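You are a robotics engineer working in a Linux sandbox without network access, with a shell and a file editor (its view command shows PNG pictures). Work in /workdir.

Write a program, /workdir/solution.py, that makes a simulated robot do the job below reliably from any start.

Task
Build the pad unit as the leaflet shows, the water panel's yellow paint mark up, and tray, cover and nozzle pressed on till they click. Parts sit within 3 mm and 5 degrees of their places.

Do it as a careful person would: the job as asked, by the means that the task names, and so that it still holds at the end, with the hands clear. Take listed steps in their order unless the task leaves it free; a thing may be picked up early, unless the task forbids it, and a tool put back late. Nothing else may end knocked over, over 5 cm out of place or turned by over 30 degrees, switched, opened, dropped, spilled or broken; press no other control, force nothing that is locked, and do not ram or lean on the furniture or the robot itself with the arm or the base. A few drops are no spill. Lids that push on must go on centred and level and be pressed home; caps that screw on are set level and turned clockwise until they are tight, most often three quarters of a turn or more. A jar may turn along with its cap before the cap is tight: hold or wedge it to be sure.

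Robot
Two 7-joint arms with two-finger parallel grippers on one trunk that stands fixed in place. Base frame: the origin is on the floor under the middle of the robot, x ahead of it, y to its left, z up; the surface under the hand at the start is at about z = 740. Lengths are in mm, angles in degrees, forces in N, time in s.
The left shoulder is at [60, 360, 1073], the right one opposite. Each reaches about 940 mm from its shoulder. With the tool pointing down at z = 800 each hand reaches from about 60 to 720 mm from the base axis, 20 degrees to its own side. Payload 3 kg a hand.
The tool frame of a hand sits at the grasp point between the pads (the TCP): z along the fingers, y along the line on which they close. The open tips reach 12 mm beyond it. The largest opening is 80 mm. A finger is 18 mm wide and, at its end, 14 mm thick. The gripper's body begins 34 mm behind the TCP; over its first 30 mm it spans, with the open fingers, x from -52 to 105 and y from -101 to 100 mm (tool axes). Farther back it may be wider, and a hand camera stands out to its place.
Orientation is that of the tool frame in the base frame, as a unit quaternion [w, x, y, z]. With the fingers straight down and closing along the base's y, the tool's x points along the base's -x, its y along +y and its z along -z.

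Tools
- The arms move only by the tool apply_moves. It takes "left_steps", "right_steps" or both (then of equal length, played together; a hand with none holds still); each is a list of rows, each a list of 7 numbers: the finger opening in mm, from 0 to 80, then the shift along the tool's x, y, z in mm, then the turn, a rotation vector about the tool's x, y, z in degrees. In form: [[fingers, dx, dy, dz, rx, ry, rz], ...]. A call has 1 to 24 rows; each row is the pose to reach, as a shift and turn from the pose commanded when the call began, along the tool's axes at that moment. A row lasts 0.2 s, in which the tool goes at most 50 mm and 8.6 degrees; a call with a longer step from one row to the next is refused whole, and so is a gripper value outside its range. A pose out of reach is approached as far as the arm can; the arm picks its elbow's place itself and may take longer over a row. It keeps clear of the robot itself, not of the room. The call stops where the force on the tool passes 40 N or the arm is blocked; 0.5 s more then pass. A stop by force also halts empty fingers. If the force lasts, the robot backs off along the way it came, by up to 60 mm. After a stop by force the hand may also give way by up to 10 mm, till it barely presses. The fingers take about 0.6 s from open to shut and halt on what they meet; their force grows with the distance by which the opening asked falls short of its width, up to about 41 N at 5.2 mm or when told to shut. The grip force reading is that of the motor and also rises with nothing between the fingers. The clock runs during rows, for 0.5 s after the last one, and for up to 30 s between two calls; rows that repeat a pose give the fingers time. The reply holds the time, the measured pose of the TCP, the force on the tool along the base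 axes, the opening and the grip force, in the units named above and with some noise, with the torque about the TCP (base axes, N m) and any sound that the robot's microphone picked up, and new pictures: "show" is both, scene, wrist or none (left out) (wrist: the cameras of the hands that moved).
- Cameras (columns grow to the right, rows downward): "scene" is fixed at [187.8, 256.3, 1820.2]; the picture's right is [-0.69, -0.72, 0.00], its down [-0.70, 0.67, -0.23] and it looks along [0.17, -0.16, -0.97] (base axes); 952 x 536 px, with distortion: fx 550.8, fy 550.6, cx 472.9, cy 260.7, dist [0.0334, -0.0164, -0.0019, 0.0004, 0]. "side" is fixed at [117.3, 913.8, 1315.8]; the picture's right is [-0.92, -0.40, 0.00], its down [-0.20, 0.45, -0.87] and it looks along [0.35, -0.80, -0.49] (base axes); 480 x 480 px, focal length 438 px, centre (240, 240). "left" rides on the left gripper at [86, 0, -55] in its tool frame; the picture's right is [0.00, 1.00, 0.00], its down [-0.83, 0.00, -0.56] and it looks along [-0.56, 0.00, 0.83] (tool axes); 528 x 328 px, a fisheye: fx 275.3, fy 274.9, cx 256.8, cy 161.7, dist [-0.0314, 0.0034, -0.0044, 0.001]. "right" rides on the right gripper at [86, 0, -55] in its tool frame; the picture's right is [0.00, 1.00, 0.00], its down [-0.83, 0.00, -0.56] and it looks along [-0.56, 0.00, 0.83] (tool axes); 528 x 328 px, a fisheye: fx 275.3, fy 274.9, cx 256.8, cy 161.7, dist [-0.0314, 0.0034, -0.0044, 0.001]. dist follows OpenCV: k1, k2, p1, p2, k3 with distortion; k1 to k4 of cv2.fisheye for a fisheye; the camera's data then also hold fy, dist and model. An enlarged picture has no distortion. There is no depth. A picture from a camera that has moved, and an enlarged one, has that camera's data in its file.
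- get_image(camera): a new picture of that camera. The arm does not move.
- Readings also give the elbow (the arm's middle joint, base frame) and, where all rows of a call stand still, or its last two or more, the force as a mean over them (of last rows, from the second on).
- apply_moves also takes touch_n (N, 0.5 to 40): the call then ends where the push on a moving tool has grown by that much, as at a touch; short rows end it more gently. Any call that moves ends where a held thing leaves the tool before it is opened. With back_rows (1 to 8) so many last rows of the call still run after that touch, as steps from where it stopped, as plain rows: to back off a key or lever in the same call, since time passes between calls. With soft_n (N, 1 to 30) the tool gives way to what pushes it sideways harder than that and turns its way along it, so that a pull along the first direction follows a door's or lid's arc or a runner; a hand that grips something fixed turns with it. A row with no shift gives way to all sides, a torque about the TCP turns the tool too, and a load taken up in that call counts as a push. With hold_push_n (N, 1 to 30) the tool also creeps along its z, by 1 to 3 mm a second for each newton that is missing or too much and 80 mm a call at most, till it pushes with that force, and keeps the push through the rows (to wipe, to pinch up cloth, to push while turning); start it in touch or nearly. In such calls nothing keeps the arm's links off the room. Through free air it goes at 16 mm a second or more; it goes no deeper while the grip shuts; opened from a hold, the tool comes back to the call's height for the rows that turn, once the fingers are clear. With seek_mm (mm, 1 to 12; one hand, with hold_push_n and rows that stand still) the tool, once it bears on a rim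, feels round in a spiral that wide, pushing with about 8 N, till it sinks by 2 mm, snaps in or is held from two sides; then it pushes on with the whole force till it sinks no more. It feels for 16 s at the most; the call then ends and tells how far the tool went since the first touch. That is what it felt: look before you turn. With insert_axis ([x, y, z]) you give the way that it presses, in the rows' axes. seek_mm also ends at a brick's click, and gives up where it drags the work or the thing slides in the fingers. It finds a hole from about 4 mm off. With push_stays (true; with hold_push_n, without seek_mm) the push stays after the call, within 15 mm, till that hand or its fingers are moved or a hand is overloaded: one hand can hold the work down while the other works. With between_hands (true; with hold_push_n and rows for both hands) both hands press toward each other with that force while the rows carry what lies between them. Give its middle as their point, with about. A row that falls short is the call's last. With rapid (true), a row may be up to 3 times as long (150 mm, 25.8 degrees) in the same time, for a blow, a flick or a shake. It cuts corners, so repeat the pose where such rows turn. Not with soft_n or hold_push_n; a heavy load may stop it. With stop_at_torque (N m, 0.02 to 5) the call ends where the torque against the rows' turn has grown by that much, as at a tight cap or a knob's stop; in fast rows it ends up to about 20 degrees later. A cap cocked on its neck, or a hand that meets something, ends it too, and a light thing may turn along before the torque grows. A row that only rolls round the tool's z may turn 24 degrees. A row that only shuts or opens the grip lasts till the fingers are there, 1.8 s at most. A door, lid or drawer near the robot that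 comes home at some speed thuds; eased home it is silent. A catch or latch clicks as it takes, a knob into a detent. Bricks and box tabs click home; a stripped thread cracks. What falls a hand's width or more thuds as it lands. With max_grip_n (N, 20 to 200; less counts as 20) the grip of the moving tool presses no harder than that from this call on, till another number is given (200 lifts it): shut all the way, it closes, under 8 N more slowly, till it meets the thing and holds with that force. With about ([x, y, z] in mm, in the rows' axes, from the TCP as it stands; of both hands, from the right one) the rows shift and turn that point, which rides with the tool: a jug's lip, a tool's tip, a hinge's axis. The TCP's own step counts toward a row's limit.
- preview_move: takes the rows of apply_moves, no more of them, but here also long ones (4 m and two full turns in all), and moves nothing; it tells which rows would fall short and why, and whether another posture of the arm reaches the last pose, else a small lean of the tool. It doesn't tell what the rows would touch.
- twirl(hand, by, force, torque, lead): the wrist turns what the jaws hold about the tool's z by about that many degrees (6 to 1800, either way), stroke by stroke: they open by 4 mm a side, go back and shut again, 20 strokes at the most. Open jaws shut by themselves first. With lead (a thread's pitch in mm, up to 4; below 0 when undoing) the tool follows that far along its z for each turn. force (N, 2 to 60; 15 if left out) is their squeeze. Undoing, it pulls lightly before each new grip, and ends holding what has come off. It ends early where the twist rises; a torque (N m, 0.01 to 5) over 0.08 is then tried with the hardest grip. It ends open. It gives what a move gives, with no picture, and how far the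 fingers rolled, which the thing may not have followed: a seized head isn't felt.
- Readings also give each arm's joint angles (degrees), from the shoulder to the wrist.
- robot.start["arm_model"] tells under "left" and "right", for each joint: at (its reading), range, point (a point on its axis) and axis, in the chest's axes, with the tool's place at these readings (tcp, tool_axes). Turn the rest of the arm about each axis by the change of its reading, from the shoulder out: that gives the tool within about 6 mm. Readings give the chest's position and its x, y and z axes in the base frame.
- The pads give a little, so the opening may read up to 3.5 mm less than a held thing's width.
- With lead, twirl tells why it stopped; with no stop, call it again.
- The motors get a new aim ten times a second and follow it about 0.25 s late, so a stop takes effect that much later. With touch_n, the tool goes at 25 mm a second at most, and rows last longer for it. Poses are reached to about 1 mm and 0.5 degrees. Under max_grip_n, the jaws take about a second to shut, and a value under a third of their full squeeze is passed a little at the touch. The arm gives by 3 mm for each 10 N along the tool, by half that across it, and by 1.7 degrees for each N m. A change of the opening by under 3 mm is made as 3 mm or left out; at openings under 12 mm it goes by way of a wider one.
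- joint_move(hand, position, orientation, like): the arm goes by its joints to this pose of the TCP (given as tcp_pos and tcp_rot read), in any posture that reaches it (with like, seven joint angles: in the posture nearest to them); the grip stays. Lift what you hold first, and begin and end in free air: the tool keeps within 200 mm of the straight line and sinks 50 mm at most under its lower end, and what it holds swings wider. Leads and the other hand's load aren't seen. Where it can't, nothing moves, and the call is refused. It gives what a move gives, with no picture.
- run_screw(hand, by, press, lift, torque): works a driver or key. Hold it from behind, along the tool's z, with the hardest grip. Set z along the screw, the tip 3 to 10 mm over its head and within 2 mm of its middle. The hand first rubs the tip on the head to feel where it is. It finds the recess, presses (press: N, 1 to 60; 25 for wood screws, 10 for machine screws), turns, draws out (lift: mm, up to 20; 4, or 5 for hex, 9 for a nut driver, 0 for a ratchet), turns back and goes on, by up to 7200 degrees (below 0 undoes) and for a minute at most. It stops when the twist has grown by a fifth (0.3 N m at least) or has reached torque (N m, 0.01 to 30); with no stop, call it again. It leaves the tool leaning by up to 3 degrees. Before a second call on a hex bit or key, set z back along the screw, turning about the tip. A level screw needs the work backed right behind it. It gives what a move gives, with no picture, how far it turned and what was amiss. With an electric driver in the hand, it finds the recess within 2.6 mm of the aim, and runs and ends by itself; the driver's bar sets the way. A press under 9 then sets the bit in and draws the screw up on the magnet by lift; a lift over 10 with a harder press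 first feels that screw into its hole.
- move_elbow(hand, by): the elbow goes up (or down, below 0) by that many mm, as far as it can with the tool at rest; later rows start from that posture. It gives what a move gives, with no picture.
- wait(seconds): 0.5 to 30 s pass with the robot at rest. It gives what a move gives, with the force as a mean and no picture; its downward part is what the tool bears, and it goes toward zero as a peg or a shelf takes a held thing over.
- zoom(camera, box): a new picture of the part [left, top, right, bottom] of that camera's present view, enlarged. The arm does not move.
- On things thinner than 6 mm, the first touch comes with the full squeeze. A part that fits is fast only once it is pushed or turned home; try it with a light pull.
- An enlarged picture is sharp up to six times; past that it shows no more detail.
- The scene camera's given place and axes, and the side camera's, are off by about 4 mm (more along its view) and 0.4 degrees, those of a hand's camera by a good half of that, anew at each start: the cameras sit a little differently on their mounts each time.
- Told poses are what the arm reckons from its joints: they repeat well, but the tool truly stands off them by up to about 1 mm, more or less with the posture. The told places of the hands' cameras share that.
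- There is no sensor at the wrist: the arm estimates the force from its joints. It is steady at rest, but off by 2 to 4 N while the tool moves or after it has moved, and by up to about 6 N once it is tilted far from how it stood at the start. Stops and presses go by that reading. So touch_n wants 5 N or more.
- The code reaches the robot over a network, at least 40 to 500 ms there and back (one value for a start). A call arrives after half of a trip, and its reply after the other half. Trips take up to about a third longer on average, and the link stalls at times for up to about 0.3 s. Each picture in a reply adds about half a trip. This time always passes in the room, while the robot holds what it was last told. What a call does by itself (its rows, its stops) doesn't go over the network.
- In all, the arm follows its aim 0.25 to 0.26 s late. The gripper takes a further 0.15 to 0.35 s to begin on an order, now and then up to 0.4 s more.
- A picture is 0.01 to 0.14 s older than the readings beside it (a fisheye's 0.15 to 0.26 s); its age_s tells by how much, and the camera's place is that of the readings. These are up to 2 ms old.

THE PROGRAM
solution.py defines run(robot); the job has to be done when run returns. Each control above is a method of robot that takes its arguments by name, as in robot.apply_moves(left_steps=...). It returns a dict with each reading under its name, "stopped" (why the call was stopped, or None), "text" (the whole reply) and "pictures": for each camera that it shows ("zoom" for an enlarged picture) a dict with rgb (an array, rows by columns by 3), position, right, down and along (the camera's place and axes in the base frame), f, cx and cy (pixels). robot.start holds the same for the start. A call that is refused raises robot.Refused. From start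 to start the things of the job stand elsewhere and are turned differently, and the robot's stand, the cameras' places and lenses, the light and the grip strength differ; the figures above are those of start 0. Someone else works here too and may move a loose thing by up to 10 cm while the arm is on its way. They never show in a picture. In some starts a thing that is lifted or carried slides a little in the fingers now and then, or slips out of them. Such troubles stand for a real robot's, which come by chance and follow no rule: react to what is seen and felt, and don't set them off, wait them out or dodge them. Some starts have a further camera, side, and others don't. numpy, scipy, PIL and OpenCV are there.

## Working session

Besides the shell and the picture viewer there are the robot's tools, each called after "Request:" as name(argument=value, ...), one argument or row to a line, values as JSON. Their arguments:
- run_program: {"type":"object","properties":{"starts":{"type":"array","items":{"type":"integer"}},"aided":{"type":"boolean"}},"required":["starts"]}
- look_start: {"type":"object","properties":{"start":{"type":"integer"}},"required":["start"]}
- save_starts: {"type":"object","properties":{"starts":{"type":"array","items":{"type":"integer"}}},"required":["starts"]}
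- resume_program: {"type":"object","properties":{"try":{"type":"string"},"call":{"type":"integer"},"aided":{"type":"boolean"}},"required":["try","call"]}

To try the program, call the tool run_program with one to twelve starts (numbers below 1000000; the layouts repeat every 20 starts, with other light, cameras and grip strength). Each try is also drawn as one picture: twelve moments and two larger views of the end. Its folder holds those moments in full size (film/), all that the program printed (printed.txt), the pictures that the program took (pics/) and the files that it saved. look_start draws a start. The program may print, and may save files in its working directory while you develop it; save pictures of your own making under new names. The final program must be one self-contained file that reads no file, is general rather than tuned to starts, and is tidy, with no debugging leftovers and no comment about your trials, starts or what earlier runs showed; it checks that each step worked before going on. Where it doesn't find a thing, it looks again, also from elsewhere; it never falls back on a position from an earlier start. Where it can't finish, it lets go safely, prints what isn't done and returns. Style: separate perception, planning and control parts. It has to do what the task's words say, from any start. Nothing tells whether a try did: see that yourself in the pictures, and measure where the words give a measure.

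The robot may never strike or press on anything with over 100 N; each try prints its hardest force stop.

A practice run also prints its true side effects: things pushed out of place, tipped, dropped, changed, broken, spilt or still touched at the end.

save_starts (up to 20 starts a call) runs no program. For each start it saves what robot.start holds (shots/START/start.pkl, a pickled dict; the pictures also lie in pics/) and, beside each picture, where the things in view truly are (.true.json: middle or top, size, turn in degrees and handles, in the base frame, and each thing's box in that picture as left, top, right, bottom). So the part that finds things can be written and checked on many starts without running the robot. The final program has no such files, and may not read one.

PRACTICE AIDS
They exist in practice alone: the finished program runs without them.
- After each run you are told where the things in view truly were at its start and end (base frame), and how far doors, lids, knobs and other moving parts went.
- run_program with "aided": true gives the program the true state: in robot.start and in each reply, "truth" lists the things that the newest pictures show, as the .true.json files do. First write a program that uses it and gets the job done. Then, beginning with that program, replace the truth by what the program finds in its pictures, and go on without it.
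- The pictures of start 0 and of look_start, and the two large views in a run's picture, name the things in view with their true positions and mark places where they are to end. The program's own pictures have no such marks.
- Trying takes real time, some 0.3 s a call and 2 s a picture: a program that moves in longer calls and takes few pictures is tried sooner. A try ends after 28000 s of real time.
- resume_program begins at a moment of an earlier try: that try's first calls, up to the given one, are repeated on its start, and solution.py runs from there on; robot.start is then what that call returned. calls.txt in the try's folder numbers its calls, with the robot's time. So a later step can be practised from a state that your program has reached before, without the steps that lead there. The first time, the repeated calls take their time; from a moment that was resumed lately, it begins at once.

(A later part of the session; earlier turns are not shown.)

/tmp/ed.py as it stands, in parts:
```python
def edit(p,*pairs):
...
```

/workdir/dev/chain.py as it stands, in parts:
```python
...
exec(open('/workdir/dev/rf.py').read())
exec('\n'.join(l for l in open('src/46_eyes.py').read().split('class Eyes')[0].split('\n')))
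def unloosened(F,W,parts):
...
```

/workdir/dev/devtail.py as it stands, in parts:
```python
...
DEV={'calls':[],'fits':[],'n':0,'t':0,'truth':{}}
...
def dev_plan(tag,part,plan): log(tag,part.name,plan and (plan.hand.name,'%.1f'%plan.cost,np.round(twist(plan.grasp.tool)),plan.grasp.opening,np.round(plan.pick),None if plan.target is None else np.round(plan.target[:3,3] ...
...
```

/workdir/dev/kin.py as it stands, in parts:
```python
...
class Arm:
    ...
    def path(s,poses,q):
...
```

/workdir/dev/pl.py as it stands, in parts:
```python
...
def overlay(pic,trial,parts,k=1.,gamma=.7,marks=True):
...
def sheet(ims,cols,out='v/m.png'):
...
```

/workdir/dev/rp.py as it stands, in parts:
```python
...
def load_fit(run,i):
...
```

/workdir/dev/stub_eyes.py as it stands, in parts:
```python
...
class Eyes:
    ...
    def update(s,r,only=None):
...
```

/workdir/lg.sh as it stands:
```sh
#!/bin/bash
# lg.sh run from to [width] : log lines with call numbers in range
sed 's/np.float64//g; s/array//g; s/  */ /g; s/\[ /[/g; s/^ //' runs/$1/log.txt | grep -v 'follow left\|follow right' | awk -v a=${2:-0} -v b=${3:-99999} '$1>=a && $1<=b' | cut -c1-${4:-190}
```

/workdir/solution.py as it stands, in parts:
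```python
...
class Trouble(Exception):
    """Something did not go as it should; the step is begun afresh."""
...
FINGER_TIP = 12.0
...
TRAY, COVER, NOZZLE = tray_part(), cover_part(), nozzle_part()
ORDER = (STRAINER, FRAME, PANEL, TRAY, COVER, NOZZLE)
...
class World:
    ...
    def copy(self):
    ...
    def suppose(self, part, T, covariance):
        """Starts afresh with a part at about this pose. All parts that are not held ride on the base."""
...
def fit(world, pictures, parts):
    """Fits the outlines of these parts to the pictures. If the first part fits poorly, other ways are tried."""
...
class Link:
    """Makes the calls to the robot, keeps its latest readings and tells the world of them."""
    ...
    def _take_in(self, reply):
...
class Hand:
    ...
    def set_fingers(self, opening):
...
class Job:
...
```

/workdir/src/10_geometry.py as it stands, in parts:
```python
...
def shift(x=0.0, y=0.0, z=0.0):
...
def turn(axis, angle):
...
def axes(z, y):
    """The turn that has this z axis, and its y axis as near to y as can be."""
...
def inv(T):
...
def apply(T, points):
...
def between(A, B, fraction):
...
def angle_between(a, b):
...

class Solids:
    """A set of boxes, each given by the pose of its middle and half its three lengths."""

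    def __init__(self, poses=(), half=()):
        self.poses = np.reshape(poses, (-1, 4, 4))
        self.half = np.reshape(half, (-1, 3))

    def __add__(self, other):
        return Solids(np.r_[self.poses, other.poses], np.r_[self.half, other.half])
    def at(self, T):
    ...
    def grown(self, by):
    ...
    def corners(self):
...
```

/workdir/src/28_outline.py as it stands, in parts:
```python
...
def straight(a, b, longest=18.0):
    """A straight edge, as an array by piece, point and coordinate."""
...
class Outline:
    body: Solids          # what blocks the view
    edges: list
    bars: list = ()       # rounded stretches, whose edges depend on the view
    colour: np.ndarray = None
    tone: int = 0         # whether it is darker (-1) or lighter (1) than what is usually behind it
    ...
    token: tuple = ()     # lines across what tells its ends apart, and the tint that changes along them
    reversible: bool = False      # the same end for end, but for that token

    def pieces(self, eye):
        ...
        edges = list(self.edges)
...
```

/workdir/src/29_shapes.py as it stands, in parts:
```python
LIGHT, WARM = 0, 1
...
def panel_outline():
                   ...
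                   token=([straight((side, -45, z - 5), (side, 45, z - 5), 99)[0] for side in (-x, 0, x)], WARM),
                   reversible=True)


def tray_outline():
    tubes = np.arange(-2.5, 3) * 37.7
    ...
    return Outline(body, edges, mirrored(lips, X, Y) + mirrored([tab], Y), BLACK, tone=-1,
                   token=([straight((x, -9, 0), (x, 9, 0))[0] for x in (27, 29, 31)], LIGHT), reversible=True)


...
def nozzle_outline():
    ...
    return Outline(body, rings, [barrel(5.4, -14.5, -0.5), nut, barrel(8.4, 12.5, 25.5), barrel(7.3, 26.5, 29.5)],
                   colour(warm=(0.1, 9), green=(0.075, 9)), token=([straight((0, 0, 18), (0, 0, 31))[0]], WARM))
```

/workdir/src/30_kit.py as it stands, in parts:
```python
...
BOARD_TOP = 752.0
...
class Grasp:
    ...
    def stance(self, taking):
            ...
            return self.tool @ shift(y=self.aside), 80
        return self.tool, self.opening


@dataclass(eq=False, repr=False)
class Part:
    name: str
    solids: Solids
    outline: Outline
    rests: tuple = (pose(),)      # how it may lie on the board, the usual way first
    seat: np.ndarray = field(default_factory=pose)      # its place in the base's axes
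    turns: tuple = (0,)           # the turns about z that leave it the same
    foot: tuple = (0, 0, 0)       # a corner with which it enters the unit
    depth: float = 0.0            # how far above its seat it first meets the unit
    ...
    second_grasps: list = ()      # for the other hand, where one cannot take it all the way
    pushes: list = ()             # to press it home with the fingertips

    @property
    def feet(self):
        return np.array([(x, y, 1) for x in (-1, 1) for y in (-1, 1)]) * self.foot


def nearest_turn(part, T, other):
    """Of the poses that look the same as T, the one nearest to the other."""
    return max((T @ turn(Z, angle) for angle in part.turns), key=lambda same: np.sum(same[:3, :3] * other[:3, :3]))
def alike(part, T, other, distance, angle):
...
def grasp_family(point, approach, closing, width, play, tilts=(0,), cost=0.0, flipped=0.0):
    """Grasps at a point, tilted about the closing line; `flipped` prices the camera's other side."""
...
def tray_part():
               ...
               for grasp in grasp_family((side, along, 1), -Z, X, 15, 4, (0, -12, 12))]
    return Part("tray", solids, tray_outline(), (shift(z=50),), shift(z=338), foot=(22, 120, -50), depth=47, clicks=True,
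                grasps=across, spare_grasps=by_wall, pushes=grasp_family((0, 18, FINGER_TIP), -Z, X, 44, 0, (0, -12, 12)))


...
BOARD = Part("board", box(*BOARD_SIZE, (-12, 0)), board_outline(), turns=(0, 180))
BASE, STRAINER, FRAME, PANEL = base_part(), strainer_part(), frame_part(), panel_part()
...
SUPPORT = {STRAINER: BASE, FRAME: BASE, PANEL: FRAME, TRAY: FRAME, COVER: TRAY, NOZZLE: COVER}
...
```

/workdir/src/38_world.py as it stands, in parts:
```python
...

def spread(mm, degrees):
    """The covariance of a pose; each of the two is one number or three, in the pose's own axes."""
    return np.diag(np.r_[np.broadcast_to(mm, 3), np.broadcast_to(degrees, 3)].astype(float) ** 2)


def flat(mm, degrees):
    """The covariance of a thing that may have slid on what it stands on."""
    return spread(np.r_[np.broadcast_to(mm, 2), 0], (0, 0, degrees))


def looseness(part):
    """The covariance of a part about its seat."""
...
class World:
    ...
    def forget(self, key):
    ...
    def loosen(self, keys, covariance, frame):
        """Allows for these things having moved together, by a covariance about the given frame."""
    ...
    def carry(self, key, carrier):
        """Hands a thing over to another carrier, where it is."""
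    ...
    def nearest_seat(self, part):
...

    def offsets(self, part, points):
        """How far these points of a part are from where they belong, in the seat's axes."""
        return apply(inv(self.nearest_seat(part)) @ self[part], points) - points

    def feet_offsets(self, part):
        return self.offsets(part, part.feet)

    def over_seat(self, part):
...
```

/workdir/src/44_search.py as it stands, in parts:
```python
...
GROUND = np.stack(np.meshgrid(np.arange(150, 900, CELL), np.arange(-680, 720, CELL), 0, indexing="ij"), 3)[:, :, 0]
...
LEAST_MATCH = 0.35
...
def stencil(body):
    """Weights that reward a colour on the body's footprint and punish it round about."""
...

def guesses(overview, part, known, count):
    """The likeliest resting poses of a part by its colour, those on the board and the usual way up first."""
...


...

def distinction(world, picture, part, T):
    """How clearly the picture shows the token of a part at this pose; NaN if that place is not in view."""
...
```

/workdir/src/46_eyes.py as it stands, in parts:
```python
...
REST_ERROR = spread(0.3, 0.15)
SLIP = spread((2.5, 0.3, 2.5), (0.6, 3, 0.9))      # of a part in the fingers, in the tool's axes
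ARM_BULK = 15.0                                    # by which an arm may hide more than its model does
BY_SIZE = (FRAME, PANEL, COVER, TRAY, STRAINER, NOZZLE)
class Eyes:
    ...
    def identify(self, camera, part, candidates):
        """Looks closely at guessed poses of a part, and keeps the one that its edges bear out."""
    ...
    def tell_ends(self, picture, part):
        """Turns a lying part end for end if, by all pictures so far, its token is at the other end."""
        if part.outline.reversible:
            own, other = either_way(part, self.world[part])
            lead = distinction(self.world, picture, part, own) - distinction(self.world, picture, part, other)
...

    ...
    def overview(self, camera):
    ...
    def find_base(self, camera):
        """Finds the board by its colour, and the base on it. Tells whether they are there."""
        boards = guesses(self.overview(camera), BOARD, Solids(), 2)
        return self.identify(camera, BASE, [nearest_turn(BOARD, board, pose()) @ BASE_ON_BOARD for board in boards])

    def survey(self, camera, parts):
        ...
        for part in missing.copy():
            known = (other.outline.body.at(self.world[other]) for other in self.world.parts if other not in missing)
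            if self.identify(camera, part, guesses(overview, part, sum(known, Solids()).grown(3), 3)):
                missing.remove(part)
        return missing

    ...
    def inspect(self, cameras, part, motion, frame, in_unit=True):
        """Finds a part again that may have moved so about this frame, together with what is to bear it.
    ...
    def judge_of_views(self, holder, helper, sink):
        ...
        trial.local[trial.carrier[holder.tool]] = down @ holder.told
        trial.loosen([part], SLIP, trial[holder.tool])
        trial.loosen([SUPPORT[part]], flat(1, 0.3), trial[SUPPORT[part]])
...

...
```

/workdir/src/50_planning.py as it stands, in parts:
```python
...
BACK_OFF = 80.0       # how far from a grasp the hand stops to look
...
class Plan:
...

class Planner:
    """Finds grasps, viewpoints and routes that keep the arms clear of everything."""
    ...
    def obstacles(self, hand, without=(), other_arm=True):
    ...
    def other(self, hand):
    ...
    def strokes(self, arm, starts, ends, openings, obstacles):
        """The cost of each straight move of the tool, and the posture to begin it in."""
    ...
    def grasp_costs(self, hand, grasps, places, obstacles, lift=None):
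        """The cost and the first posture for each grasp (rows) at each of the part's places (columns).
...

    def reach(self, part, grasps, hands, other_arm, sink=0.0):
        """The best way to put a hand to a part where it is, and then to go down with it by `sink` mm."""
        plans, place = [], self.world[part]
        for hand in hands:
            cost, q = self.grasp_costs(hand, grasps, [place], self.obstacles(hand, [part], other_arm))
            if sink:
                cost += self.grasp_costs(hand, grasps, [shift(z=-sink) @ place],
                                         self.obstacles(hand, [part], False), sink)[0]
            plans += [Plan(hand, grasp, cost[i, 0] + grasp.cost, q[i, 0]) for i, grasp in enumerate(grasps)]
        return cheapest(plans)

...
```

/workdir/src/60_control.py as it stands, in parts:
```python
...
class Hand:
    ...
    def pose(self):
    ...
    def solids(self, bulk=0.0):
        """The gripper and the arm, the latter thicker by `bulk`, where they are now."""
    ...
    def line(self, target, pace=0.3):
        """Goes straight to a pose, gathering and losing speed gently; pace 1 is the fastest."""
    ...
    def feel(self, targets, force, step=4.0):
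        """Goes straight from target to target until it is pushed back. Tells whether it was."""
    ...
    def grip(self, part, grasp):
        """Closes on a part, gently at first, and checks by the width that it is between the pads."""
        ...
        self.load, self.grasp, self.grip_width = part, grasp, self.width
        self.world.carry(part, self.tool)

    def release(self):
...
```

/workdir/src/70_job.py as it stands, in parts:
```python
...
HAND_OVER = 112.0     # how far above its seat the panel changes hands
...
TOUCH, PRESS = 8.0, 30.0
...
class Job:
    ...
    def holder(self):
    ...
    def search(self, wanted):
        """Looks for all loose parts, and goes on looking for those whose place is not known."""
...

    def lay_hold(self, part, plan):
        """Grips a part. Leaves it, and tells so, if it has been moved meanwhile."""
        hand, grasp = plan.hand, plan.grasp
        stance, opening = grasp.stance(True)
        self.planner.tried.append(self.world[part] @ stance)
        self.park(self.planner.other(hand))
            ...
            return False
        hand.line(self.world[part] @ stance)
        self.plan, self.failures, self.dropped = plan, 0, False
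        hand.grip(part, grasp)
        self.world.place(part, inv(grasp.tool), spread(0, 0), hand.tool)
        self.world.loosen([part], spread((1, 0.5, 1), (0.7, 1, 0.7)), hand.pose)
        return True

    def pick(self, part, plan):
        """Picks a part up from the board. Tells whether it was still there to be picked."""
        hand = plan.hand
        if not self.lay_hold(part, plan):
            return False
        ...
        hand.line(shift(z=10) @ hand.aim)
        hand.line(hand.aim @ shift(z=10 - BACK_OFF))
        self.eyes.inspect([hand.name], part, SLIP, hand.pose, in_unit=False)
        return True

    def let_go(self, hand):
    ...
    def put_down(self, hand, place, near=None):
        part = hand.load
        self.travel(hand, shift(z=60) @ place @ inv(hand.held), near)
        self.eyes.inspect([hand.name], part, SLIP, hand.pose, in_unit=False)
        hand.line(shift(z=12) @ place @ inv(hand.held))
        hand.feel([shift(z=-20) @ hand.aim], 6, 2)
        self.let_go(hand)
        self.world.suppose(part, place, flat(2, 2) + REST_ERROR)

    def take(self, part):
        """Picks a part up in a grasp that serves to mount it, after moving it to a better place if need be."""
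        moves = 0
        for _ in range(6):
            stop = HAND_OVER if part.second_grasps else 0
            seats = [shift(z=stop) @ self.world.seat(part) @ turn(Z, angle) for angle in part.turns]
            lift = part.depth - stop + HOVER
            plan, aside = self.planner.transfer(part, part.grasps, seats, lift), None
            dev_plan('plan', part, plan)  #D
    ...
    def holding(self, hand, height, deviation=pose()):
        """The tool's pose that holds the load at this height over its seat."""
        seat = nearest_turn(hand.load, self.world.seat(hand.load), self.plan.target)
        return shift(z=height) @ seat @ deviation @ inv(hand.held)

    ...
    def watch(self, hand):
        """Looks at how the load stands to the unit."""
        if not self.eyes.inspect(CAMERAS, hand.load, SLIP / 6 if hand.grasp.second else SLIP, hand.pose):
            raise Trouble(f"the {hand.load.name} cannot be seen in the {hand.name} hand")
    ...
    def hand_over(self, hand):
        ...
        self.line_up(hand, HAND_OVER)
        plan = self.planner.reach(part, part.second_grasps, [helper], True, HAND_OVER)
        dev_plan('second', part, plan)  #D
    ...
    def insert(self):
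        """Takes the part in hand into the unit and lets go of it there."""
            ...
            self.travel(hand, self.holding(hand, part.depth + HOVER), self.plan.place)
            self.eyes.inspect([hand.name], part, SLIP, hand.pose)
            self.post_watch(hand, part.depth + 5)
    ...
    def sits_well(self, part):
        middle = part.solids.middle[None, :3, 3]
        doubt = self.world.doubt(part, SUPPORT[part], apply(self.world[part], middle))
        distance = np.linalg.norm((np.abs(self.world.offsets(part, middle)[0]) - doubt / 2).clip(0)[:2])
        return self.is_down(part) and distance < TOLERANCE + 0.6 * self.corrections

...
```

```bash
cd /workdir && export OMP_NUM_THREADS=1; rm -rf /tmp/src_bak_ctx7; cp -r src /tmp/src_bak_ctx7; cat > /tmp/e1.py <<'EOF'
import sys; sys.path.insert(0,'dev'); from ed import edit
edit('src/28_outline.py',
 ('''    reversible: bool = False      # the same end for end, but for that token
''','''    reversal: np.ndarray = None   # what turns it end for end
    reversible: bool = False      # the same end for end, but for that token
'''))
edit('src/29_shapes.py',
 ('''                   reversible=True)


def tray_outline''','''                   reversal=turn(Y, 180), reversible=True)


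def tray_outline'''),
 ('''token=([straight((x, -9, 0), (x, 9, 0))[0] for x in (27, 29, 31)], LIGHT), reversible=True)''',
  '''token=([straight((x, -9, 0), (x, 9, 0))[0] for x in (27, 29, 31)], LIGHT),
                   reversal=turn(Z, 180), reversible=True)'''),
 ('''token=([straight((0, 0, 18), (0, 0, 31))[0]], WARM))''','''token=([straight((0, 0, 18), (0, 0, 31))[0]], WARM),
                   reversal=shift(z=14) @ turn(X, 180))'''))
edit('src/30_kit.py',
 ('''    pushes: list = ()             # to press it home with the fingertips
''','''    pushes: list = ()             # to press it home with the fingertips
    rim: tuple = ()               # where the fingertips set on to tip it upright, should it lie on its side
'''),
 ('''        return np.array([(x, y, 1) for x in (-1, 1) for y in (-1, 1)]) * self.foot
''','''        return np.array([(x, y, 1) for x in (-1, 1) for y in (-1, 1)]) * self.foot

    def lies_as_usual(self, T):
        return angle_between(T[2, :3], self.rests[0][2, :3]) < 20
'''),
 ('''    return Part("tray", solids, tray_outline(), (shift(z=50),), shift(z=338), foot=(22, 120, -50), depth=47, clicks=True,
                grasps=across, spare_grasps=by_wall, pushes=grasp_family((0, 18, FINGER_TIP), -Z, X, 44, 0, (0, -12, 12)))''',
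  '''    pushes = grasp_family((0, 18, FINGER_TIP), -Z, X, 44, 0, (0, -12, 12))
    rests = (shift(z=50), shift(z=28) @ turn(Y, 75.5) @ shift(z=25))
    return Part("tray", solids, tray_outline(), rests, shift(z=338), foot=(22, 120, -50), depth=47, clicks=True,
                grasps=across, spare_grasps=by_wall, pushes=pushes, rim=(21, 0, 7))'''))
edit('src/38_world.py',
 ('''    def offsets(self, part, points):
        """How far these points of a part are from where they belong, in the seat's axes."""
        return apply(inv(self.nearest_seat(part)) @ self[part], points) - points

    def feet_offsets(self, part):
        return self.offsets(part, part.feet)
''','''    def best_place(self, part):
        """Where a part that sits loosely is best left: halfway between its seat and its place on the base."""
        seat = self.nearest_seat(part)
        return between(seat, nearest_turn(part, self[BASE] @ part.seat, seat), 0.5)

    def feet_offsets(self, part):
        """How far a part's feet are from where they belong, in the seat's axes."""
        return apply(inv(self.nearest_seat(part)) @ self[part], part.feet) - part.feet
'''))
s=open('src/44_search.py').read()
a=s.index('def guesses'); b=s.index('def distinction')
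s=s[:a]+'''def guesses(overview, part, rest, known, count):
    """The likeliest poses of a part that lies this way up, by its colour; those on the board come first."""
    body, found, best = part.outline.body.at(rest), [], []
    top, weights = body.corners[:, 2].max(), stencil(body)
    evidence = np.mean([overview.evidence(part.outline.colour, top * share, known)
                        for share in ((0.25, 0.85) if top > 100 else (0.6,))], 0).astype(np.float32)
    period = 360 / len(part.turns) if abs(rest[2, 2]) > 0.9 else 360
    middle = (len(weights) // 2,) * 2
    for yaw in np.linspace(0, period, int(np.ceil(period / max(130 / middle[0], 1.5))), endpoint=False):
        turned = cv2.warpAffine(weights, cv2.getRotationMatrix2D(middle, yaw, 1), weights.shape)
        match = cv2.filter2D(evidence, -1, turned, borderType=cv2.BORDER_CONSTANT) - overview.off_board / 150
        peaks = np.argwhere((match == cv2.dilate(match, np.ones((15, 15)))) & (match > LEAST_MATCH))
        found += [(match[i, j], shift(*GROUND[i, j] + BOARD_TOP * Z) @ turn(Z, yaw) @ rest) for i, j in peaks]
    for _, T in sorted(found, key=lambda one: -one[0]):
        if not any(alike(part, either, other, 25, 35) for other in best for either in either_way(part, T)):
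            best.append(T)
            DEV.setdefault('match', []).append(round(float(_), 2))  #D
        if len(best) == count:
            break
    return best


def either_way(part, T):
    """The pose, and for a part whose ends differ by little, the same end for end."""
    return [T, T @ part.outline.reversal] if part.outline.token else [T]


'''+s[b:]
open('src/44_search.py','w').write(s)
edit('src/46_eyes.py',
 ('''SLIP = spread((2.5, 0.3, 2.5), (0.6, 3, 0.9))      # of a part in the fingers, in the tool's axes
''',''),
 ('''        if part.outline.reversible:
            own''','''        if part.outline.reversible and part.lies_as_usual(self.world[part]):
            own'''),
 ('''guesses(self.overview(camera), BOARD, Solids(), 2)''','''guesses(self.overview(camera), BOARD, pose(), Solids(), 2)'''),
 ('''            known = (other.outline.body.at(self.world[other]) for other in self.world.parts if other not in missing)
            if self.identify(camera, part, guesses(overview, part, sum(known, Solids()).grown(3), 3)):
''','''            others = (other.outline.body.at(self.world[other]) for other in self.world.parts if other not in missing)
            known = sum(others, Solids()).grown(3)
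            if self.identify(camera, part, (T for rest in part.rests for T in guesses(overview, part, rest, known, 3))):
'''),
 ('''trial.loosen([part], SLIP, trial[holder.tool])''','''trial.loosen([part], holder.grasp.slip, trial[holder.tool])'''))
edit('src/10_geometry.py',
 ('''class Solids:''','''def spread(mm, degrees):
    """The covariance of a pose; each of the two is one number or three, in the pose's own axes."""
    return np.diag(np.r_[np.broadcast_to(mm, 3), np.broadcast_to(degrees, 3)].astype(float) ** 2)


def flat(mm, degrees):
    """The covariance of a thing that may have slid on what it stands on."""
    return spread(np.r_[np.broadcast_to(mm, 2), 0], (0, 0, degrees))


class Solids:'''))
edit('src/38_world.py',
 ('''def spread(mm, degrees):
    """The covariance of a pose; each of the two is one number or three, in the pose's own axes."""
    return np.diag(np.r_[np.broadcast_to(mm, 3), np.broadcast_to(degrees, 3)].astype(float) ** 2)


def flat(mm, degrees):
    """The covariance of a thing that may have slid on what it stands on."""
    return spread(np.r_[np.broadcast_to(mm, 2), 0], (0, 0, degrees))


''',''))
edit('src/30_kit.py',
 ('''        return self.tool, self.opening
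''','''        return self.tool, self.opening

    @property
    def error(self):
        """How the part may sit in the fingers, in the tool's axes. One that hangs from them lies flat between them."""
        return spread((1.3, 0.2, 1.3), (0.15, 0.8, 0.25)) if self.second else spread((1, 0.5, 1), (0.7, 1, 0.7))

    @property
    def slip(self):
        """How it may have moved in them from one look to the next."""
        return spread((1, 0, 1), (0, 1.2, 0)) if self.second else spread((2.5, 0.3, 2.5), (0.6, 3, 0.9))
'''))
edit('src/60_control.py',
 ('''        self.world.carry(part, self.tool)
''','''        self.world.place(part, inv(grasp.tool), spread(0, 0), self.tool)
        self.world.loosen([part], grasp.error, self.pose)
'''))
edit('src/50_planning.py',
 ('''class Planner:''','''def righting(part, T):
    """Ways to set the fingertips beside the rim of a part that lies on its side, and the shifts by which
    they then tip it over its lower edge."""
    side = np.sign(T[2, 0])
    rim, edge = np.multiply(part.rim, (side, 1, 1)), np.multiply(part.foot, (-side, 0, 1))
    grasps = [Grasp(pose(rim) @ axes(-side * X, Y) @ turn(Y, tilt) @ shift(9 * side, 0, -FINGER_TIP) @ turn(Z, flip), 0, 44)
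              for tilt in (-15, 0, 15) for flip in (0, 180)]
    lever = T[:3, :3] @ (rim - edge)
    return grasps, [pose(apply(turn(np.cross(T[:3, 2], Z), angle), lever) - lever) for angle in range(2, 60, 2)]


class Planner:'''),
 ('''    def reach(self, part, grasps, hands, other_arm, sink=0.0):
        """The best way to put a hand to a part where it is, and then to go down with it by `sink` mm."""
        plans, place = [], self.world[part]
        for hand in hands:
            cost, q = self.grasp_costs(hand, grasps, [place], self.obstacles(hand, [part], other_arm))
            if sink:
                cost += self.grasp_costs(hand, grasps, [shift(z=-sink) @ place],
                                         self.obstacles(hand, [part], False), sink)[0]
            plans += [Plan(hand, grasp, cost[i, 0] + grasp.cost, q[i, 0]) for i, grasp in enumerate(grasps)]
''','''    def reach(self, part, grasps, hands, other_arm, onward=None):
        """The best way to put a hand to a part where it is, and then, if so asked, to shift it onward."""
        plans, place = [], self.world[part]
        tools, openings = place @ np.array([grasp.tool for grasp in grasps]), [grasp.opening for grasp in grasps]
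        for hand in hands:
            cost, q = self.grasp_costs(hand, grasps, [place], self.obstacles(hand, [part], other_arm))
            if onward is not None:
                cost[:, 0] += self.strokes(hand.arm, tools, onward @ tools, openings, self.obstacles(hand, [part], False))[0]
            plans += [Plan(hand, grasp, cost[i, 0] + grasp.cost, q[i, 0]) for i, grasp in enumerate(grasps)]
'''))
edit('src/70_job.py',
 ('''    def lay_hold(self, part, plan):
        """Grips a part. Leaves it, and tells so, if it has been moved meanwhile."""
        hand, grasp = plan.hand, plan.grasp
        stance, opening = grasp.stance(True)
''','''    def get_to(self, part, plan):
        """Brings the open fingers to a part. Leaves it, and tells so, if it has been moved meanwhile."""
        hand = plan.hand
        stance, opening = plan.grasp.stance(True)
'''),
 ('''        hand.line(self.world[part] @ stance)
        self.plan, self.failures, self.dropped = plan, 0, False
        hand.grip(part, grasp)
        self.world.place(part, inv(grasp.tool), spread(0, 0), hand.tool)
        self.world.loosen([part], spread((1, 0.5, 1), (0.7, 1, 0.7)), hand.pose)
        return True
''','''        hand.line(self.world[part] @ stance)
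        return True

    def lay_hold(self, part, plan):
        """Grips a part. Tells whether it was still there."""
        if not self.get_to(part, plan):
            return False
        self.plan, self.failures, self.dropped = plan, 0, False
        plan.hand.grip(part, plan.grasp)
        return True
'''),
 ('''        hand.line(hand.aim @ shift(z=10 - BACK_OFF))
        self.eyes.inspect([hand.name], part, SLIP, hand.pose, in_unit=False)''','''        hand.line(hand.aim @ shift(z=10 - BACK_OFF))
        self.eyes.inspect([hand.name], part, hand.grasp.slip, hand.pose, in_unit=False)'''),
 ('''        self.eyes.inspect([hand.name], part, SLIP, hand.pose, in_unit=False)
        hand.line(shift(z=12)''','''        self.eyes.inspect([hand.name], part, hand.grasp.slip, hand.pose, in_unit=False)
        hand.line(shift(z=12)'''),
 ('''    def take(self, part):''','''    def set_upright(self, part):
        """Tips a part that lies on its side back upright."""
        grasps, arc = righting(part, self.world[part])
        plan = self.planner.reach(part, grasps, self.hands, False, arc[-1])
        dev_plan('upright', part, plan)  #D
        if not plan:
            raise Trouble(f"there is no room to set the {part.name} upright")
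        if self.get_to(part, plan):
            plan.hand.feel([step @ plan.hand.aim for step in arc], 1.5 * TOUCH)
            plan.hand.line(shift(z=BACK_OFF) @ plan.hand.aim)
            self.world.forget(part)
            self.search(part)

    def take(self, part):'''),
 ('''        for _ in range(6):
            stop =''','''        for _ in range(6):
            if part.rim and not part.lies_as_usual(self.world[part]):
                self.set_upright(part)
                continue
            stop ='''),
 ('''        seat = nearest_turn(hand.load, self.world.seat(hand.load), self.plan.target)
''','''        part = hand.load
        seat = self.world.best_place(part) if hand.grasp.second else nearest_turn(part, self.world.seat(part), self.plan.target)
'''),
 ('''SLIP / 6 if hand.grasp.second else SLIP''','''hand.grasp.slip'''),
 ('''[helper], True, HAND_OVER)''','''[helper], True, shift(z=-HAND_OVER))'''),
 ('''        self.let_go(hand)
        self.world.loosen([part], spread(1, 0.5), helper.pose)
''','''        self.let_go(hand)
'''),
 ('''self.eyes.inspect([hand.name], part, SLIP, hand.pose)''','''self.eyes.inspect([hand.name], part, hand.grasp.slip, hand.pose)'''),
 ('''        middle = part.solids.middle[None, :3, 3]
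        doubt = self.world.doubt(part, SUPPORT[part], apply(self.world[part], middle))
        distance = np.linalg.norm((np.abs(self.world.offsets(part, middle)[0]) - doubt / 2).clip(0)[:2])
''','''        middle, place = (apply(T, part.solids.middle[:3, 3]) for T in (self.world[part], self.world.best_place(part)))
        doubt = self.world.doubt(part, SUPPORT[part], middle[None])
        distance = np.linalg.norm((np.abs(middle - place) - doubt / 2).clip(0)[:2])
'''))
EOF
python /tmp/e1.py && grep -n "SLIP\|\.offsets(" src/*.py dev/devtail.py; ./build.sh dev && python -c "import ast;ast.parse(open('solution.py').read())"; sed -n 296,303p runs/025_start34/calls.txt; head -5 runs/025_start34/calls.txt
```

```text
2349 solution.py
296 354.1 s apply_moves
297 356.4 s apply_moves
298 358.8 s apply_moves
299 360.5 s joint_move
300 362.1 s joint_move
301 364.2 s joint_move
302 365.3 s wait
303 365.4 s zoom
1 1.6 s apply_moves
2 3.5 s apply_moves
3 5.5 s joint_move
4 8.3 s joint_move
5 9.4 s wait
```

```bash
cd /workdir && export OMP_NUM_THREADS=1; cat build.sh; cat > dev/resume.py <<'EOF'
# resume.py run fit [forget...] : appends to the dev build a hook that begins with the world of that logged fit
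import sys,pickle,base64,zlib,numpy as np
run,i=sys.argv[1],int(sys.argv[2]); D=pickle.load(open(f'runs/{run}/dev.pkl','rb'))
S=pickle.load(open('shots/0/start.pkl','rb'))
import json,glob
lens={}
for cam in('scene','left','right'):
    p=S['pictures'][cam]; lens[cam]={k:(v if k!='rgb' else list(v.shape)) for k,v in p.items()}
def plain(x):
    if isinstance(x,np.ndarray): return x.tolist()
    if isinstance(x,dict): return {k:plain(v) for k,v in x.items()}
    if isinstance(x,(list,tuple)): return [plain(v) for v in x]
    if isinstance(x,slice): return [x.start,x.stop]
    if isinstance(x,np.generic): return x.item()
    return x
blob=base64.b64encode(zlib.compress(json.dumps(plain(dict(world=D['fits'][i]['post'],start={k:v for k,v in D['start'].items() if k!='truth'},lens=lens,forget=sys.argv[3:]))).encode())).decode()
open('solution.py','a').write('''

import json,zlib,base64
RES=json.loads(zlib.decompress(base64.b64decode("%s")))
def _link_init(self,robot,world):
    self.robot,self.world=robot,world; self.readings,self.postures={}, {}; self.at_rest=True; self.clicked=False
    lens={k:dict(v,rgb=np.zeros(v['rgb'],np.uint8)) for k,v in RES['lens'].items()}
    self._take_in({**RES['start'],**robot.start,**robot.wait(seconds=0.5),'pictures':lens}); DEV['n']+=1
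Link.__init__=_link_init
def _ready(job):
    P={p.name:p for p in (BASE,*ORDER)}; K=lambda k:P.get(k,k); d=RES['world']; W=job.world; told={k:v for k,v in W.local.items() if 'told' in str(k)}
    W.local={K(k):np.array(v) for k,v in d['local'].items()}; W.local.update(told); W.carrier={K(k):K(v) for k,v in d['carrier'].items()}; W.slot={K(k):slice(*v) for k,v in d['slot'].items()}
    W.covariance=np.array(d['covariance']); W.mounted=[K(k) for k in d['mounted']]
    for k in RES['forget']: W.forget(K(k))
    for h in job.hands: h.set_fingers(80)
    if 'dev_prepare' in globals(): dev_prepare(job)
Job.get_ready=_ready
_mount=Job.mount
Job.mount=lambda job,part: None if part in job.world.mounted else _mount(job,part)
''' % blob)
EOF
./build.sh dev && python dev/resume.py 025_start34 63 tray && python - <<'EOF'
exec(open('dev/rp.py').read())
# offline: does the side rest fit the logged picture?
W,T,pics,parts=load_fit('025_start34',65)
for yaw in (4,184):
    tr=W.copy(); tr.suppose(TRAY,shift(417,-66,752)@turn(Z,yaw)@TRAY.rests[1],flat(7,2.5)+spread(.3,.15))
    r=fit(tr,pics,[TRAY]); print(yaw,r.support[TRAY],r.evidence,apply(r.world[TRAY],(0,0,-25.5)))
    if yaw==4: ims=[]
    ims.append(overlay(pics[0],r.world,[TRAY],700/max(pics[0].size)))
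sheet(ims,2)
EOF
```

```text
#!/bin/bash
# build.sh stub|dev|final
cd /workdir
case $1 in
 stub) cat src/[0-3]* dev/stub_eyes.py src/50* src/60* src/70* dev/devtail.py > solution.py;;
 dev) cat src/*.py dev/devtail.py > solution.py;;
 final) cat src/*.py | grep -v '#D$' > solution.py;;
esac
python -m py_compile solution.py && wc -l solution.py
2349 solution.py
4 0.340991947105725 -42.07271950981345 [408.25 -66.07 779.82]
184 0.7264809493562849 -0.6703780435791167 [417.74 -67.01 779.77]
```

View /workdir/v/m.png

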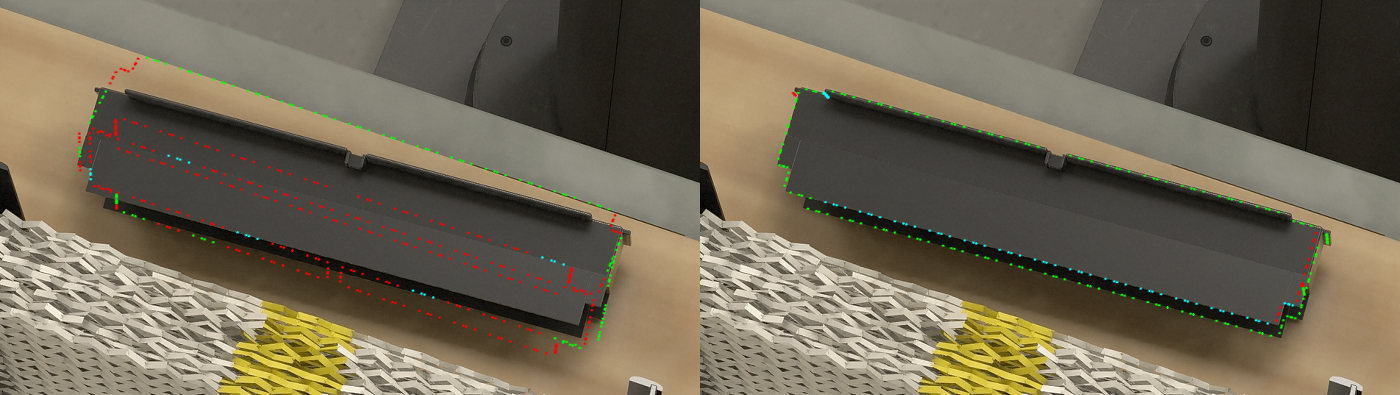

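Request:
resume_program(
  try="025_start34",
  call=302,
  aided=true,
)

```text
start 34: the program ran to its end; ended at 685 s after 230 calls; force stops 0; side effects: none; picture: runs/026_start34/film.png
truly, at the start (base frame, mm): drain strainer middle [501.0, -175.0, 764.0], turned 177.0 degrees; short pad frame middle [529.0, 307.0, 780.0], turned -90.0 degrees; small water panel middle [530.0, -330.0, 878.0], turned -33.0 degrees; black water tray middle [414.0, -68.0, 777.0], turned -85.0 degrees; splash cover middle [555.0, 307.0, 765.0], turned 0.0 degrees; feed nozzle middle [574.0, -202.0, 762.0], turned -98.0 degrees; drain base middle [590.0, -15.0, 804.0], turned -90.0 degrees; pad leaflet middle [909.0, 163.0, 873.0], turned -95.0 degrees; pad kit board middle [530.0, 30.0, 761.0], turned -90.0 degrees
truly, at the end (base frame, mm): drain strainer middle [590.0, -14.0, 770.0], turned 174.0 degrees; short pad frame middle [590.0, -13.0, 933.0], turned -89.0 degrees; small water panel middle [591.0, -14.0, 938.0], turned -89.0 degrees; black water tray middle [590.0, -13.0, 1065.0], turned -89.0 degrees; splash cover middle [590.0, -13.0, 1096.0], turned -89.0 degrees; feed nozzle middle [590.0, -14.0, 1117.0], turned 91.0 degrees
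Trouble: the cover has not gone down to its seat.
The pad unit is built.
```

```bash
cd /workdir && ./lg.sh 026_start34 0 300 210 | cut -c1-200 | awk 'NR<=110'
```

```text
2 366 #0 follow 0.87:22*,0.87:13,0.87:7 s cover 0.87 d0.1/0.0 T-B[0.2 0.6 -0.8] y0.0 t0
3 366 #1 follow 0.77:1*,0.78:-5,0.80:-10 s nozzle 0.77 d0.0/0.1 T-B[0.4 -0.7 -0. ] y-98.0 t90
5 366 #2 identify s tray 0.30 d4.8/1.8 T-B[3.8 -2.2 4.5] y-86.0 t76
5 366 distinction 0.071
5 366 #3 identify s tray 0.30 d3.1/1.8 T-B[3.7 -0.1 4.5] y-86.0 t76
5 366 distinction 0.007
6 366 #4 identify s tray 0.38 d4.1/0.1 T-B[108. -160.2 4.5] y-86.0 t76
6 366 distinction 0.054
6 366 #5 identify s tray 0.32 d5.1/0.0 T-B[108. -159. 4.5] y-86.0 t76
6 366 distinction 0.000
7 366 #6 identify s tray 0.34 d9.2/2.4 T-B[107.9 -99.8 4.5] y-86.0 t76
7 366 distinction 0.052
7 366 #7 identify s tray 0.33 d9.2/2.4 T-B[107.9 -99.8 4.5] y-86.0 t76
7 366 distinction 0.000
8 366 #8 identify s tray 0.74 d2.8/0.1 T-B[-0.7 -1.4 1.2] y-86.0 t76
8 366 distinction 0.151
8 366 #9 identify s tray 0.73 d2.8/0.1 T-B[-0.7 -1.1 1.1] y-86.0 t76
8 366 distinction 0.393
8 366 upright tray ('left', '3.6', ([30., 0., 19., -0., -105., -0.]), 44, ([53., 13., 0., 130., -1., 37., 57.]), None)
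13 377 #10 follow 0.85:25*,0.84:18,0.84:12 l tray 0.85 d0.6/0.2 T-B[-0.9 -0.8 0.7] y-86.0 t76
13 377 moved by 1.0
18 386 #11 follow 0.78:27*,0.78:19,0.78:13 l tray 0.78 d0.3/0.0 T-B[-0.6 -1. 0.8] y-86.0 t76
18 386 moved by 0.4
28 405 #12 follow 0.88:22*,0.88:13,0.88:7 s cover 0.88 d0.0/0.0 T-B[0.3 0.7 -0.9] y0.0 t0
29 405 #13 follow 0.78:1*,0.78:-5,0.80:-10 s nozzle 0.78 d0.0/0.0 T-B[0.3 -0.6 -0.2] y-98.0 t90
31 405 #14 identify s tray 0.67 d5.6/3.7 T-B[0.1 -0.3 0.4] y-86.0 t0
31 405 distinction 0.032
31 405 #15 identify s tray 0.77 d5.6/3.7 T-B[0.1 -0.3 0.4] y-86.0 t0
31 405 distinction 0.315
31 405 ends tray 0.282 0.282
31 405 plan tray ('left', '9.1', ([0., 20., 1., 127., 127., 0.]), 80, ([45., 19., 0., 123., 0., 37., -41.]), ([590., -14., 1091.]))
36 414 #16 follow 0.84:23*,0.84:16,0.84:10 l tray 0.84 d0.4/0.1 T-B[-0.2 -0.3 0.3] y-86.0 t0
36 414 ends tray 0.091 0.373
36 414 moved by 0.5
40 420 #17 follow 0.81:16*,0.81:8,0.81:3 l tray 0.81 d0.3/0.0 T-B[-0.1 -0.6 0.3] y-86.0 t0
40 420 ends tray 0.282 0.655
40 420 moved by 0.3
42 424 grip left tray 70.0 38.7 [0.7 -0.7 0.9]
46 429 #18 follow 0.74:6*,0.74:0,0.75:-8 l tray 0.74 d0.4/0.1 T-B[-0.1 0.2 -0.1] y-86.0 t0
51 435 #19 follow 0.73:9*,0.75:-1,0.78:-10 l tray 0.73 d0.1/0.3 T-B[0.4 0. -0.2] y-90.0 t0; frame 0.00 d0.0/0.0 T-B[0.4 0.3 -0.4] y-90.0 t0; base 0.00 d0.0/0.0 T-B[0.9 0.7 -0.4] y-90.0 t0
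51 435 views right 52 [([-98, -170, 218], 9.7, 10.7), ([-151, -126, 218], 10.4, 11.7), ([-207, 0, 110], 9.4, 11.7)]
60 439 #20 follow 0.68:19*,0.68:7,0.69:-1 lrrrsss tray 0.68 d0.7/0.2 T-B[0.5 -0.3 0.5] y-90.0 t0; frame 0.74 d1.3/0.1 T-B[0.5 -0.8 -0.4] y-90.0 t0; base 0.72 d0.7/0.0 T-B[0.7 0.1 -0.5] y-90.0 t0
60 439 > tray off [0. -1.4 81.3 0.1 0.3 0. ] doubt [0.2 0.13 0.36] ('slid', ([-0.6, -0. , 0.1, 0.2, 0.2, 0. ]))
67 446 #21 follow 0.69:36*,0.70:25,0.70:18 llrrs tray 0.69 d0.5/0.2 T-B[-0.1 0.4 -0.2] y-90.0 t0; frame 0.76 d0.2/0.1 T-B[0.5 -0.8 -0.4] y-90.0 t0; base 0.73 d0.2/0.0 T-B[0.8 0.2 -0.5] y-90.0 t0
67 446 > tray off [0.6 0. 53.1 -0.1 0.4 -0.1] doubt [0.22 0.13 0.36] ('slid', ([-0.6, 0. , -0.1, 0.3, -0. , 0.1]))
72 451 #22 follow 0.75:33*,0.73:18,0.74:9 lrs tray 0.75 d0.1/0.1 T-B[-0. 0.5 0.2] y-90.0 t0; frame 0.75 d0.3/0.0 T-B[0.5 -0.8 -0.4] y-90.0 t0; base 0.75 d0.2/0.0 T-B[0.9 0.1 -0.5] y-90.0 t0
72 451 > tray off [0.3 -0.2 32.7 0.2 -0.1 -0.1] doubt [0.22 0.14 0.36] ('slid', ([-0.6, 0. , -0.1, 0.3, 0.1, 0.1]))
73 457 down [0.3 -0.1 1.4] False [0.7 -0.5 2.3]
74 462 TEXT ['heard: snap']
74 462 press [0.7 -0.3 -0.3] True [0.4 0.1 2.9]
83 467 #23 follow 0.71:29,0.71:31*,0.70:19 llrrrs tray 0.71 d0.7/0.7 T-B[0.3 0.2 -0.5] y-90.0 t0; frame 0.75 d1.0/0.1 T-B[-0.1 -0.5 -0.4] y-90.0 t0; base 0.63 d0.2/0.0 T-B[0.9 0.3 -0.5] y-90.0 t0
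83 467 > FINAL True tray off [-0.4 -0.7 0.4 0.1 0.2 0.2] doubt [0.15 0.09 0.21]
88 477 #24 follow 0.87:15*,0.87:12,0.87:6 s cover 0.87 d1.2/0.0 T-B[0.3 -0.9 -1.1] y0.0 t0
89 477 #25 follow 0.77:1*,0.77:-6,0.80:-10 s nozzle 0.77 d0.2/0.0 T-B[0.1 -1. -0.2] y-98.0 t90
89 477 plan cover ('left', '5.9', ([0., 0., -1., 127., 127., 0.]), 45, ([6., 13., 0., 138., -0., 30., 6.]), ([590., -13., 1111.]))
93 483 #26 follow 0.84:16*,0.84:9,0.84:3 l cover 0.84 d0.3/0.1 T-B[0.4 -0.7 -1.2] y0.0 t0
93 483 moved by 0.4
98 491 #27 follow 0.70:2*,0.74:-5,0.74:-11 l cover 0.70 d0.3/0.0 T-B[0.7 -0.6 -1.2] y0.0 t0
98 491 moved by 0.3
100 495 grip left cover 26.0 39.0 [0.9 0.5 1. ]
104 500 #28 follow 0.71:-6*,0.68:-12,0.69:-19 l cover 0.71 d1.0/0.1 T-B[0.9 -0.8 -0.7] y0.0 t0
108 506 #29 follow 0.66:-2*,0.68:-11,0.69:-19 l cover 0.66 d0.3/0.1 T-B[0.1 -1.8 -0.9] y-90.0 t1; tray 0.00 d0.0/0.0 T-B[-0.1 0. -0.1] y-90.0 t0; frame 0.00 d0.0/0.0 T-B[0. 0. -0.4] y-90.0 t0
108 506 views right 52 [([35, -197, 107], 9.0, 11.0), ([21, -119, 260], 10.1, 11.7), ([-33, -189, 213], 10.5, 11.8)]
115 512 #30 follow 0.71:-4*,0.71:-15,0.72:-22 lrrs cover 0.71 d0.7/0.1 T-B[-0.1 -2.5 -0.3] y-90.0 t1; tray 0.68 d0.5/0.1 T-B[-0.1 0.8 -0.2] y-90.0 t0; frame 0.78 d0.4/0.1 T-B[-0.1 0.6 -0.5] y-90.0 t0
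115 512 > cover off [0.1 2.4 42.1 0.3 0.4 0.1] doubt [0.25 0.25 0.48] ('slid', ([1.6, -0. , 0.2, 0.1, 0.1, 0.1]))
120 517 #31 follow 0.60:12*,0.68:4,0.71:-4 lrs cover 0.60 d0.6/0.2 T-B[0.1 -2.8 -0.7] y-90.0 t0; tray 0.76 d0.4/0.0 T-B[-0. 0.6 -0.2] y-90.0 t0; frame 0.74 d0.3/0.0 T-B[-0.1 0.5 -0.4] y-90.0 t0
120 517 > cover off [-0.1 0.5 13.5 -0.1 -0. 0.1] doubt [0.2 0.2 0.45] ('slid', ([1.9, -0.1, -0.1, -0. , 0.1, 0.1]))
121 521 down [0.1 0.2 4.4] False [0.9 0.1 3. ]
125 522 #32 follow 0.65:23*,0.71:17,0.71:9 lrs cover 0.65 d0.4/0.8 T-B[0.8 -3.1 -0.8] y-90.0 t2; tray 0.81 d0.2/0.1 T-B[0. 0.6 -0.1] y-90.0 t0; frame 0.77 d0.2/0.1 T-B[0.1 0.5 -0.4] y-90.0 t0
125 522 > cover off [0.3 0. 4.6 -1. 0.1 -0.1] doubt [0.19 0.19 0.43] ('slid', ([1.8, -0.1, 0.1, -0.1, -0.7, 0.2]))
125 522 TROUBLE the cover has not gone down to its seat
130 532 #33 follow 0.67:-0*,0.69:-10,0.69:-18 l cover 0.67 d0.0/0.5 T-B[0.1 -3.2 -0.8] y-90.0 t2; tray 0.00 d0.0/0.0 T-B[0.1 0.8 -0.1] y-90.0 t0; frame 0.00 d0.0/0.0 T-B[0.1 0.7 -0.4] y-90.0 t0
130 532 views right 52 [([35, -197, 107], 8.8, 10.8), ([44, -250, 135], 10.5, 11.5), ([-33, -189, 213], 10.5, 11.8)]
137 539 #34 follow 0.65:3*,0.69:-7,0.71:-14 lrrs cover 0.65 d0.3/0.4 T-B[0.4 -2.5 -0.6] y-90.0 t2; tray 0.75 d0.4/0.1 T-B[-0.1 0.6 -0.1] y-90.0 t0; frame 0.70 d0.7/0.1 T-B[-0.1 0.4 -0.5] y-90.0 t0
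137 539 > cover off [0.5 -0.3 44.5 -1.6 0.2 0.1] doubt [0.22 0.26 0.41] ('slid', ([1.7, -0.1, 0.1, -0.1, -1.6, 0.1]))
142 544 #35 follow 0.67:20*,0.73:14,0.70:6 lrs cover 0.67 d0.2/0.4 T-B[0.7 -2.4 -1.2] y-90.0 t0; tray 0.75 d0.2/0.0 T-B[-0.1 0.7 -0.2] y-90.0 t0; frame 0.74 d0.2/0.0 T-B[-0.1 0.5 -0.5] y-90.0 t0
142 544 > cover off [0.2 0.1 13. 0.3 -0.2 0. ] doubt [0.19 0.2 0.43] ('slid', ([1.6, -0.1, 0.2, -0.1, -1.2, 0.2]))
143 548 down [0. 0.7 3.4] False [0.5 0.5 -0.9]
144 553 TEXT ['heard: snap']
144 553 press [0.3 0.5 0.5] True [0.5 1.3 1.4]
152 558 #36 follow 0.75:89*,0.83:84,0.83:76 llrrs cover 0.75 d0.6/0.1 T-B[0. -1.4 -0.5] y-90.0 t0; tray 0.85 d0.6/0.1 T-B[-0.1 -0.5 -0.3] y-90.0 t0; frame 0.78 d0.7/0.0 T-B[0. -0.7 -0.5] y-90.0 t0
152 558 > FINAL True cover off [-0.2 0.9 0.2 -0.2 -0.4 0.1] doubt [0.13 0.13 0.21]
159 571 #37 follow 0.78:-0*,0.78:-6,0.79:-11 s nozzle 0.78 d0.5/0.0 T-B[0. -1.5 -0.1] y-98.0 t90
159 571 plan nozzle None
159 571 aside nozzle ('right', '12.8', ([5., -4., 6., 71., -71., -92.]), 56, ([13., 20., 0., 130., 29., 32., -109.]), ([415., -5., 763.]))
164 580 #38 follow 0.84:3*,0.85:-3,0.86:-7 r nozzle 0.84 d0.1/0.2 T-B[0.1 -1.5 -0.2] y-98.0 t90
164 580 moved by 0.2
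167 587 TEXT ['the right forearm leant on something, up to 8 N']
169 588 #39 follow 0.79:2*,0.79:-4,0.78:-10 r nozzle 0.79 d0.3/0.1 T-B[-0.1 -1.2 -0.2] y-98.0 t90
169 588 moved by 0.3
171 592 grip right nozzle 45.8 39.2 [-0.2 -1.5 -1. ]
175 597 #40 follow 0.79:0*,0.80:-5,0.81:-9 r nozzle 0.79 d0.6/0.1 T-B[0.3 -0.1 -0. ] y-98.0 t90
180 604 #41 follow 0.76:3*,0.77:-4,0.78:-11 r nozzle 0.76 d0.1/0.2 T-B[0.5 0.1 -0.9] y-53.0 t90
186 614 #42 follow 0.85:0*,0.85:-4,0.86:-8 r nozzle 0.85 d0.5/0.1 T-B[0.3 -0.4 -0.9] y-53.0 t90
186 614 moved by 0.5
186 614 plan nozzle ('right', '6.9', ([3., 0., 22., -0., -90., -0.]), 30.5, ([45., 13., 0., 141., -0., 26., 9.]), ([590., -15., 1111.]))
192 623 #43 follow 0.81:-2*,0.81:-8,0.82:-12 r nozzle 0.81 d0.6/0.1 T-B[-0.1 0.1 -0.9] y-53.0 t90
192 623 moved by 0.6
197 631 #44 follow 0.80:-1*,0.78:-8,0.81:-13 r nozzle 0.80 d0.1/0.1 T-B[-0.1 0.2 -0.9] y-53.0 t90
197 631 moved by 0.2
199 635 grip right nozzle 15.6 39.6 [0.6 -0.7 0.5]
201 639 #45 follow 0.00:0,0.00:-3,0.00:-6 NONE nozzle 0.00 d0.0/0.0 T-B[-0.2 0.8 -80.6] y-53.0 t90
207 646 #46 follow 0.62:-3*,0.58:-7,0.63:-12 r nozzle 0.62 d0.5/0.2 T-B[1. 0.9 -0.8] y90.0 t0; cover 0.42 d0.2/0.0 T-B[-0. 1.5 -0.3] y-89.0 t0; tray 0.00 d0.2/0.0 T-B[-0. 1.6 -0.3] y-89.0 t0
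207 646 views left 32 [([108, 90, 156], 9.1, 11.3), ([32, 183, 99], 11.3, 13.4), ([44, 252, 136], 12.6, 13.6)]
212 652 #47 follow 0.84:2*,0.86:-4,0.80:-15 lr nozzle 0.84 d0.8/0.2 T-B[0.2 0.8 0.2] y90.0 t0; cover 0.71 d0.5/0.2 T-B[0.1 1.1 -0.4] y-89.0 t0; tray 0.82 d0.3/0.2 T-B[-0.2 1.3 -0.4] y-89.0 t0
212 652 > nozzle off [-0. 0.6 49.9 0.1 0. -0.2] doubt [0.39 0.4 0.3 ] ('slid', ([-0.3, -0.1, -0.2, -0. , 0.1, -0.2]))
216 656 #48 follow 0.86:20*,0.86:12,0.86:4 lr nozzle 0.86 d0.1/0.2 T-B[0.4 0.5 0.2] y90.0 t0; cover 0.74 d0.2/0.1 T-B[0.2 1.1 -0.4] y-89.0 t0; tray 0.83 d0.0/0.1 T-B[-0.1 1.3 -0.4] y-89.0 t0
216 656 > nozzle off [0.2 0.3 20.9 0.4 -0.1 -0.4] doubt [0.34 0.32 0.31] ('slid', ([-0.3, -0.1, -0.2, -0.1, -0. , -0.4]))
217 661 down [-0.1 0.1 3.5] False [1.5 -1.9 -1.7]
218 666 TEXT ['heard: snap']
```

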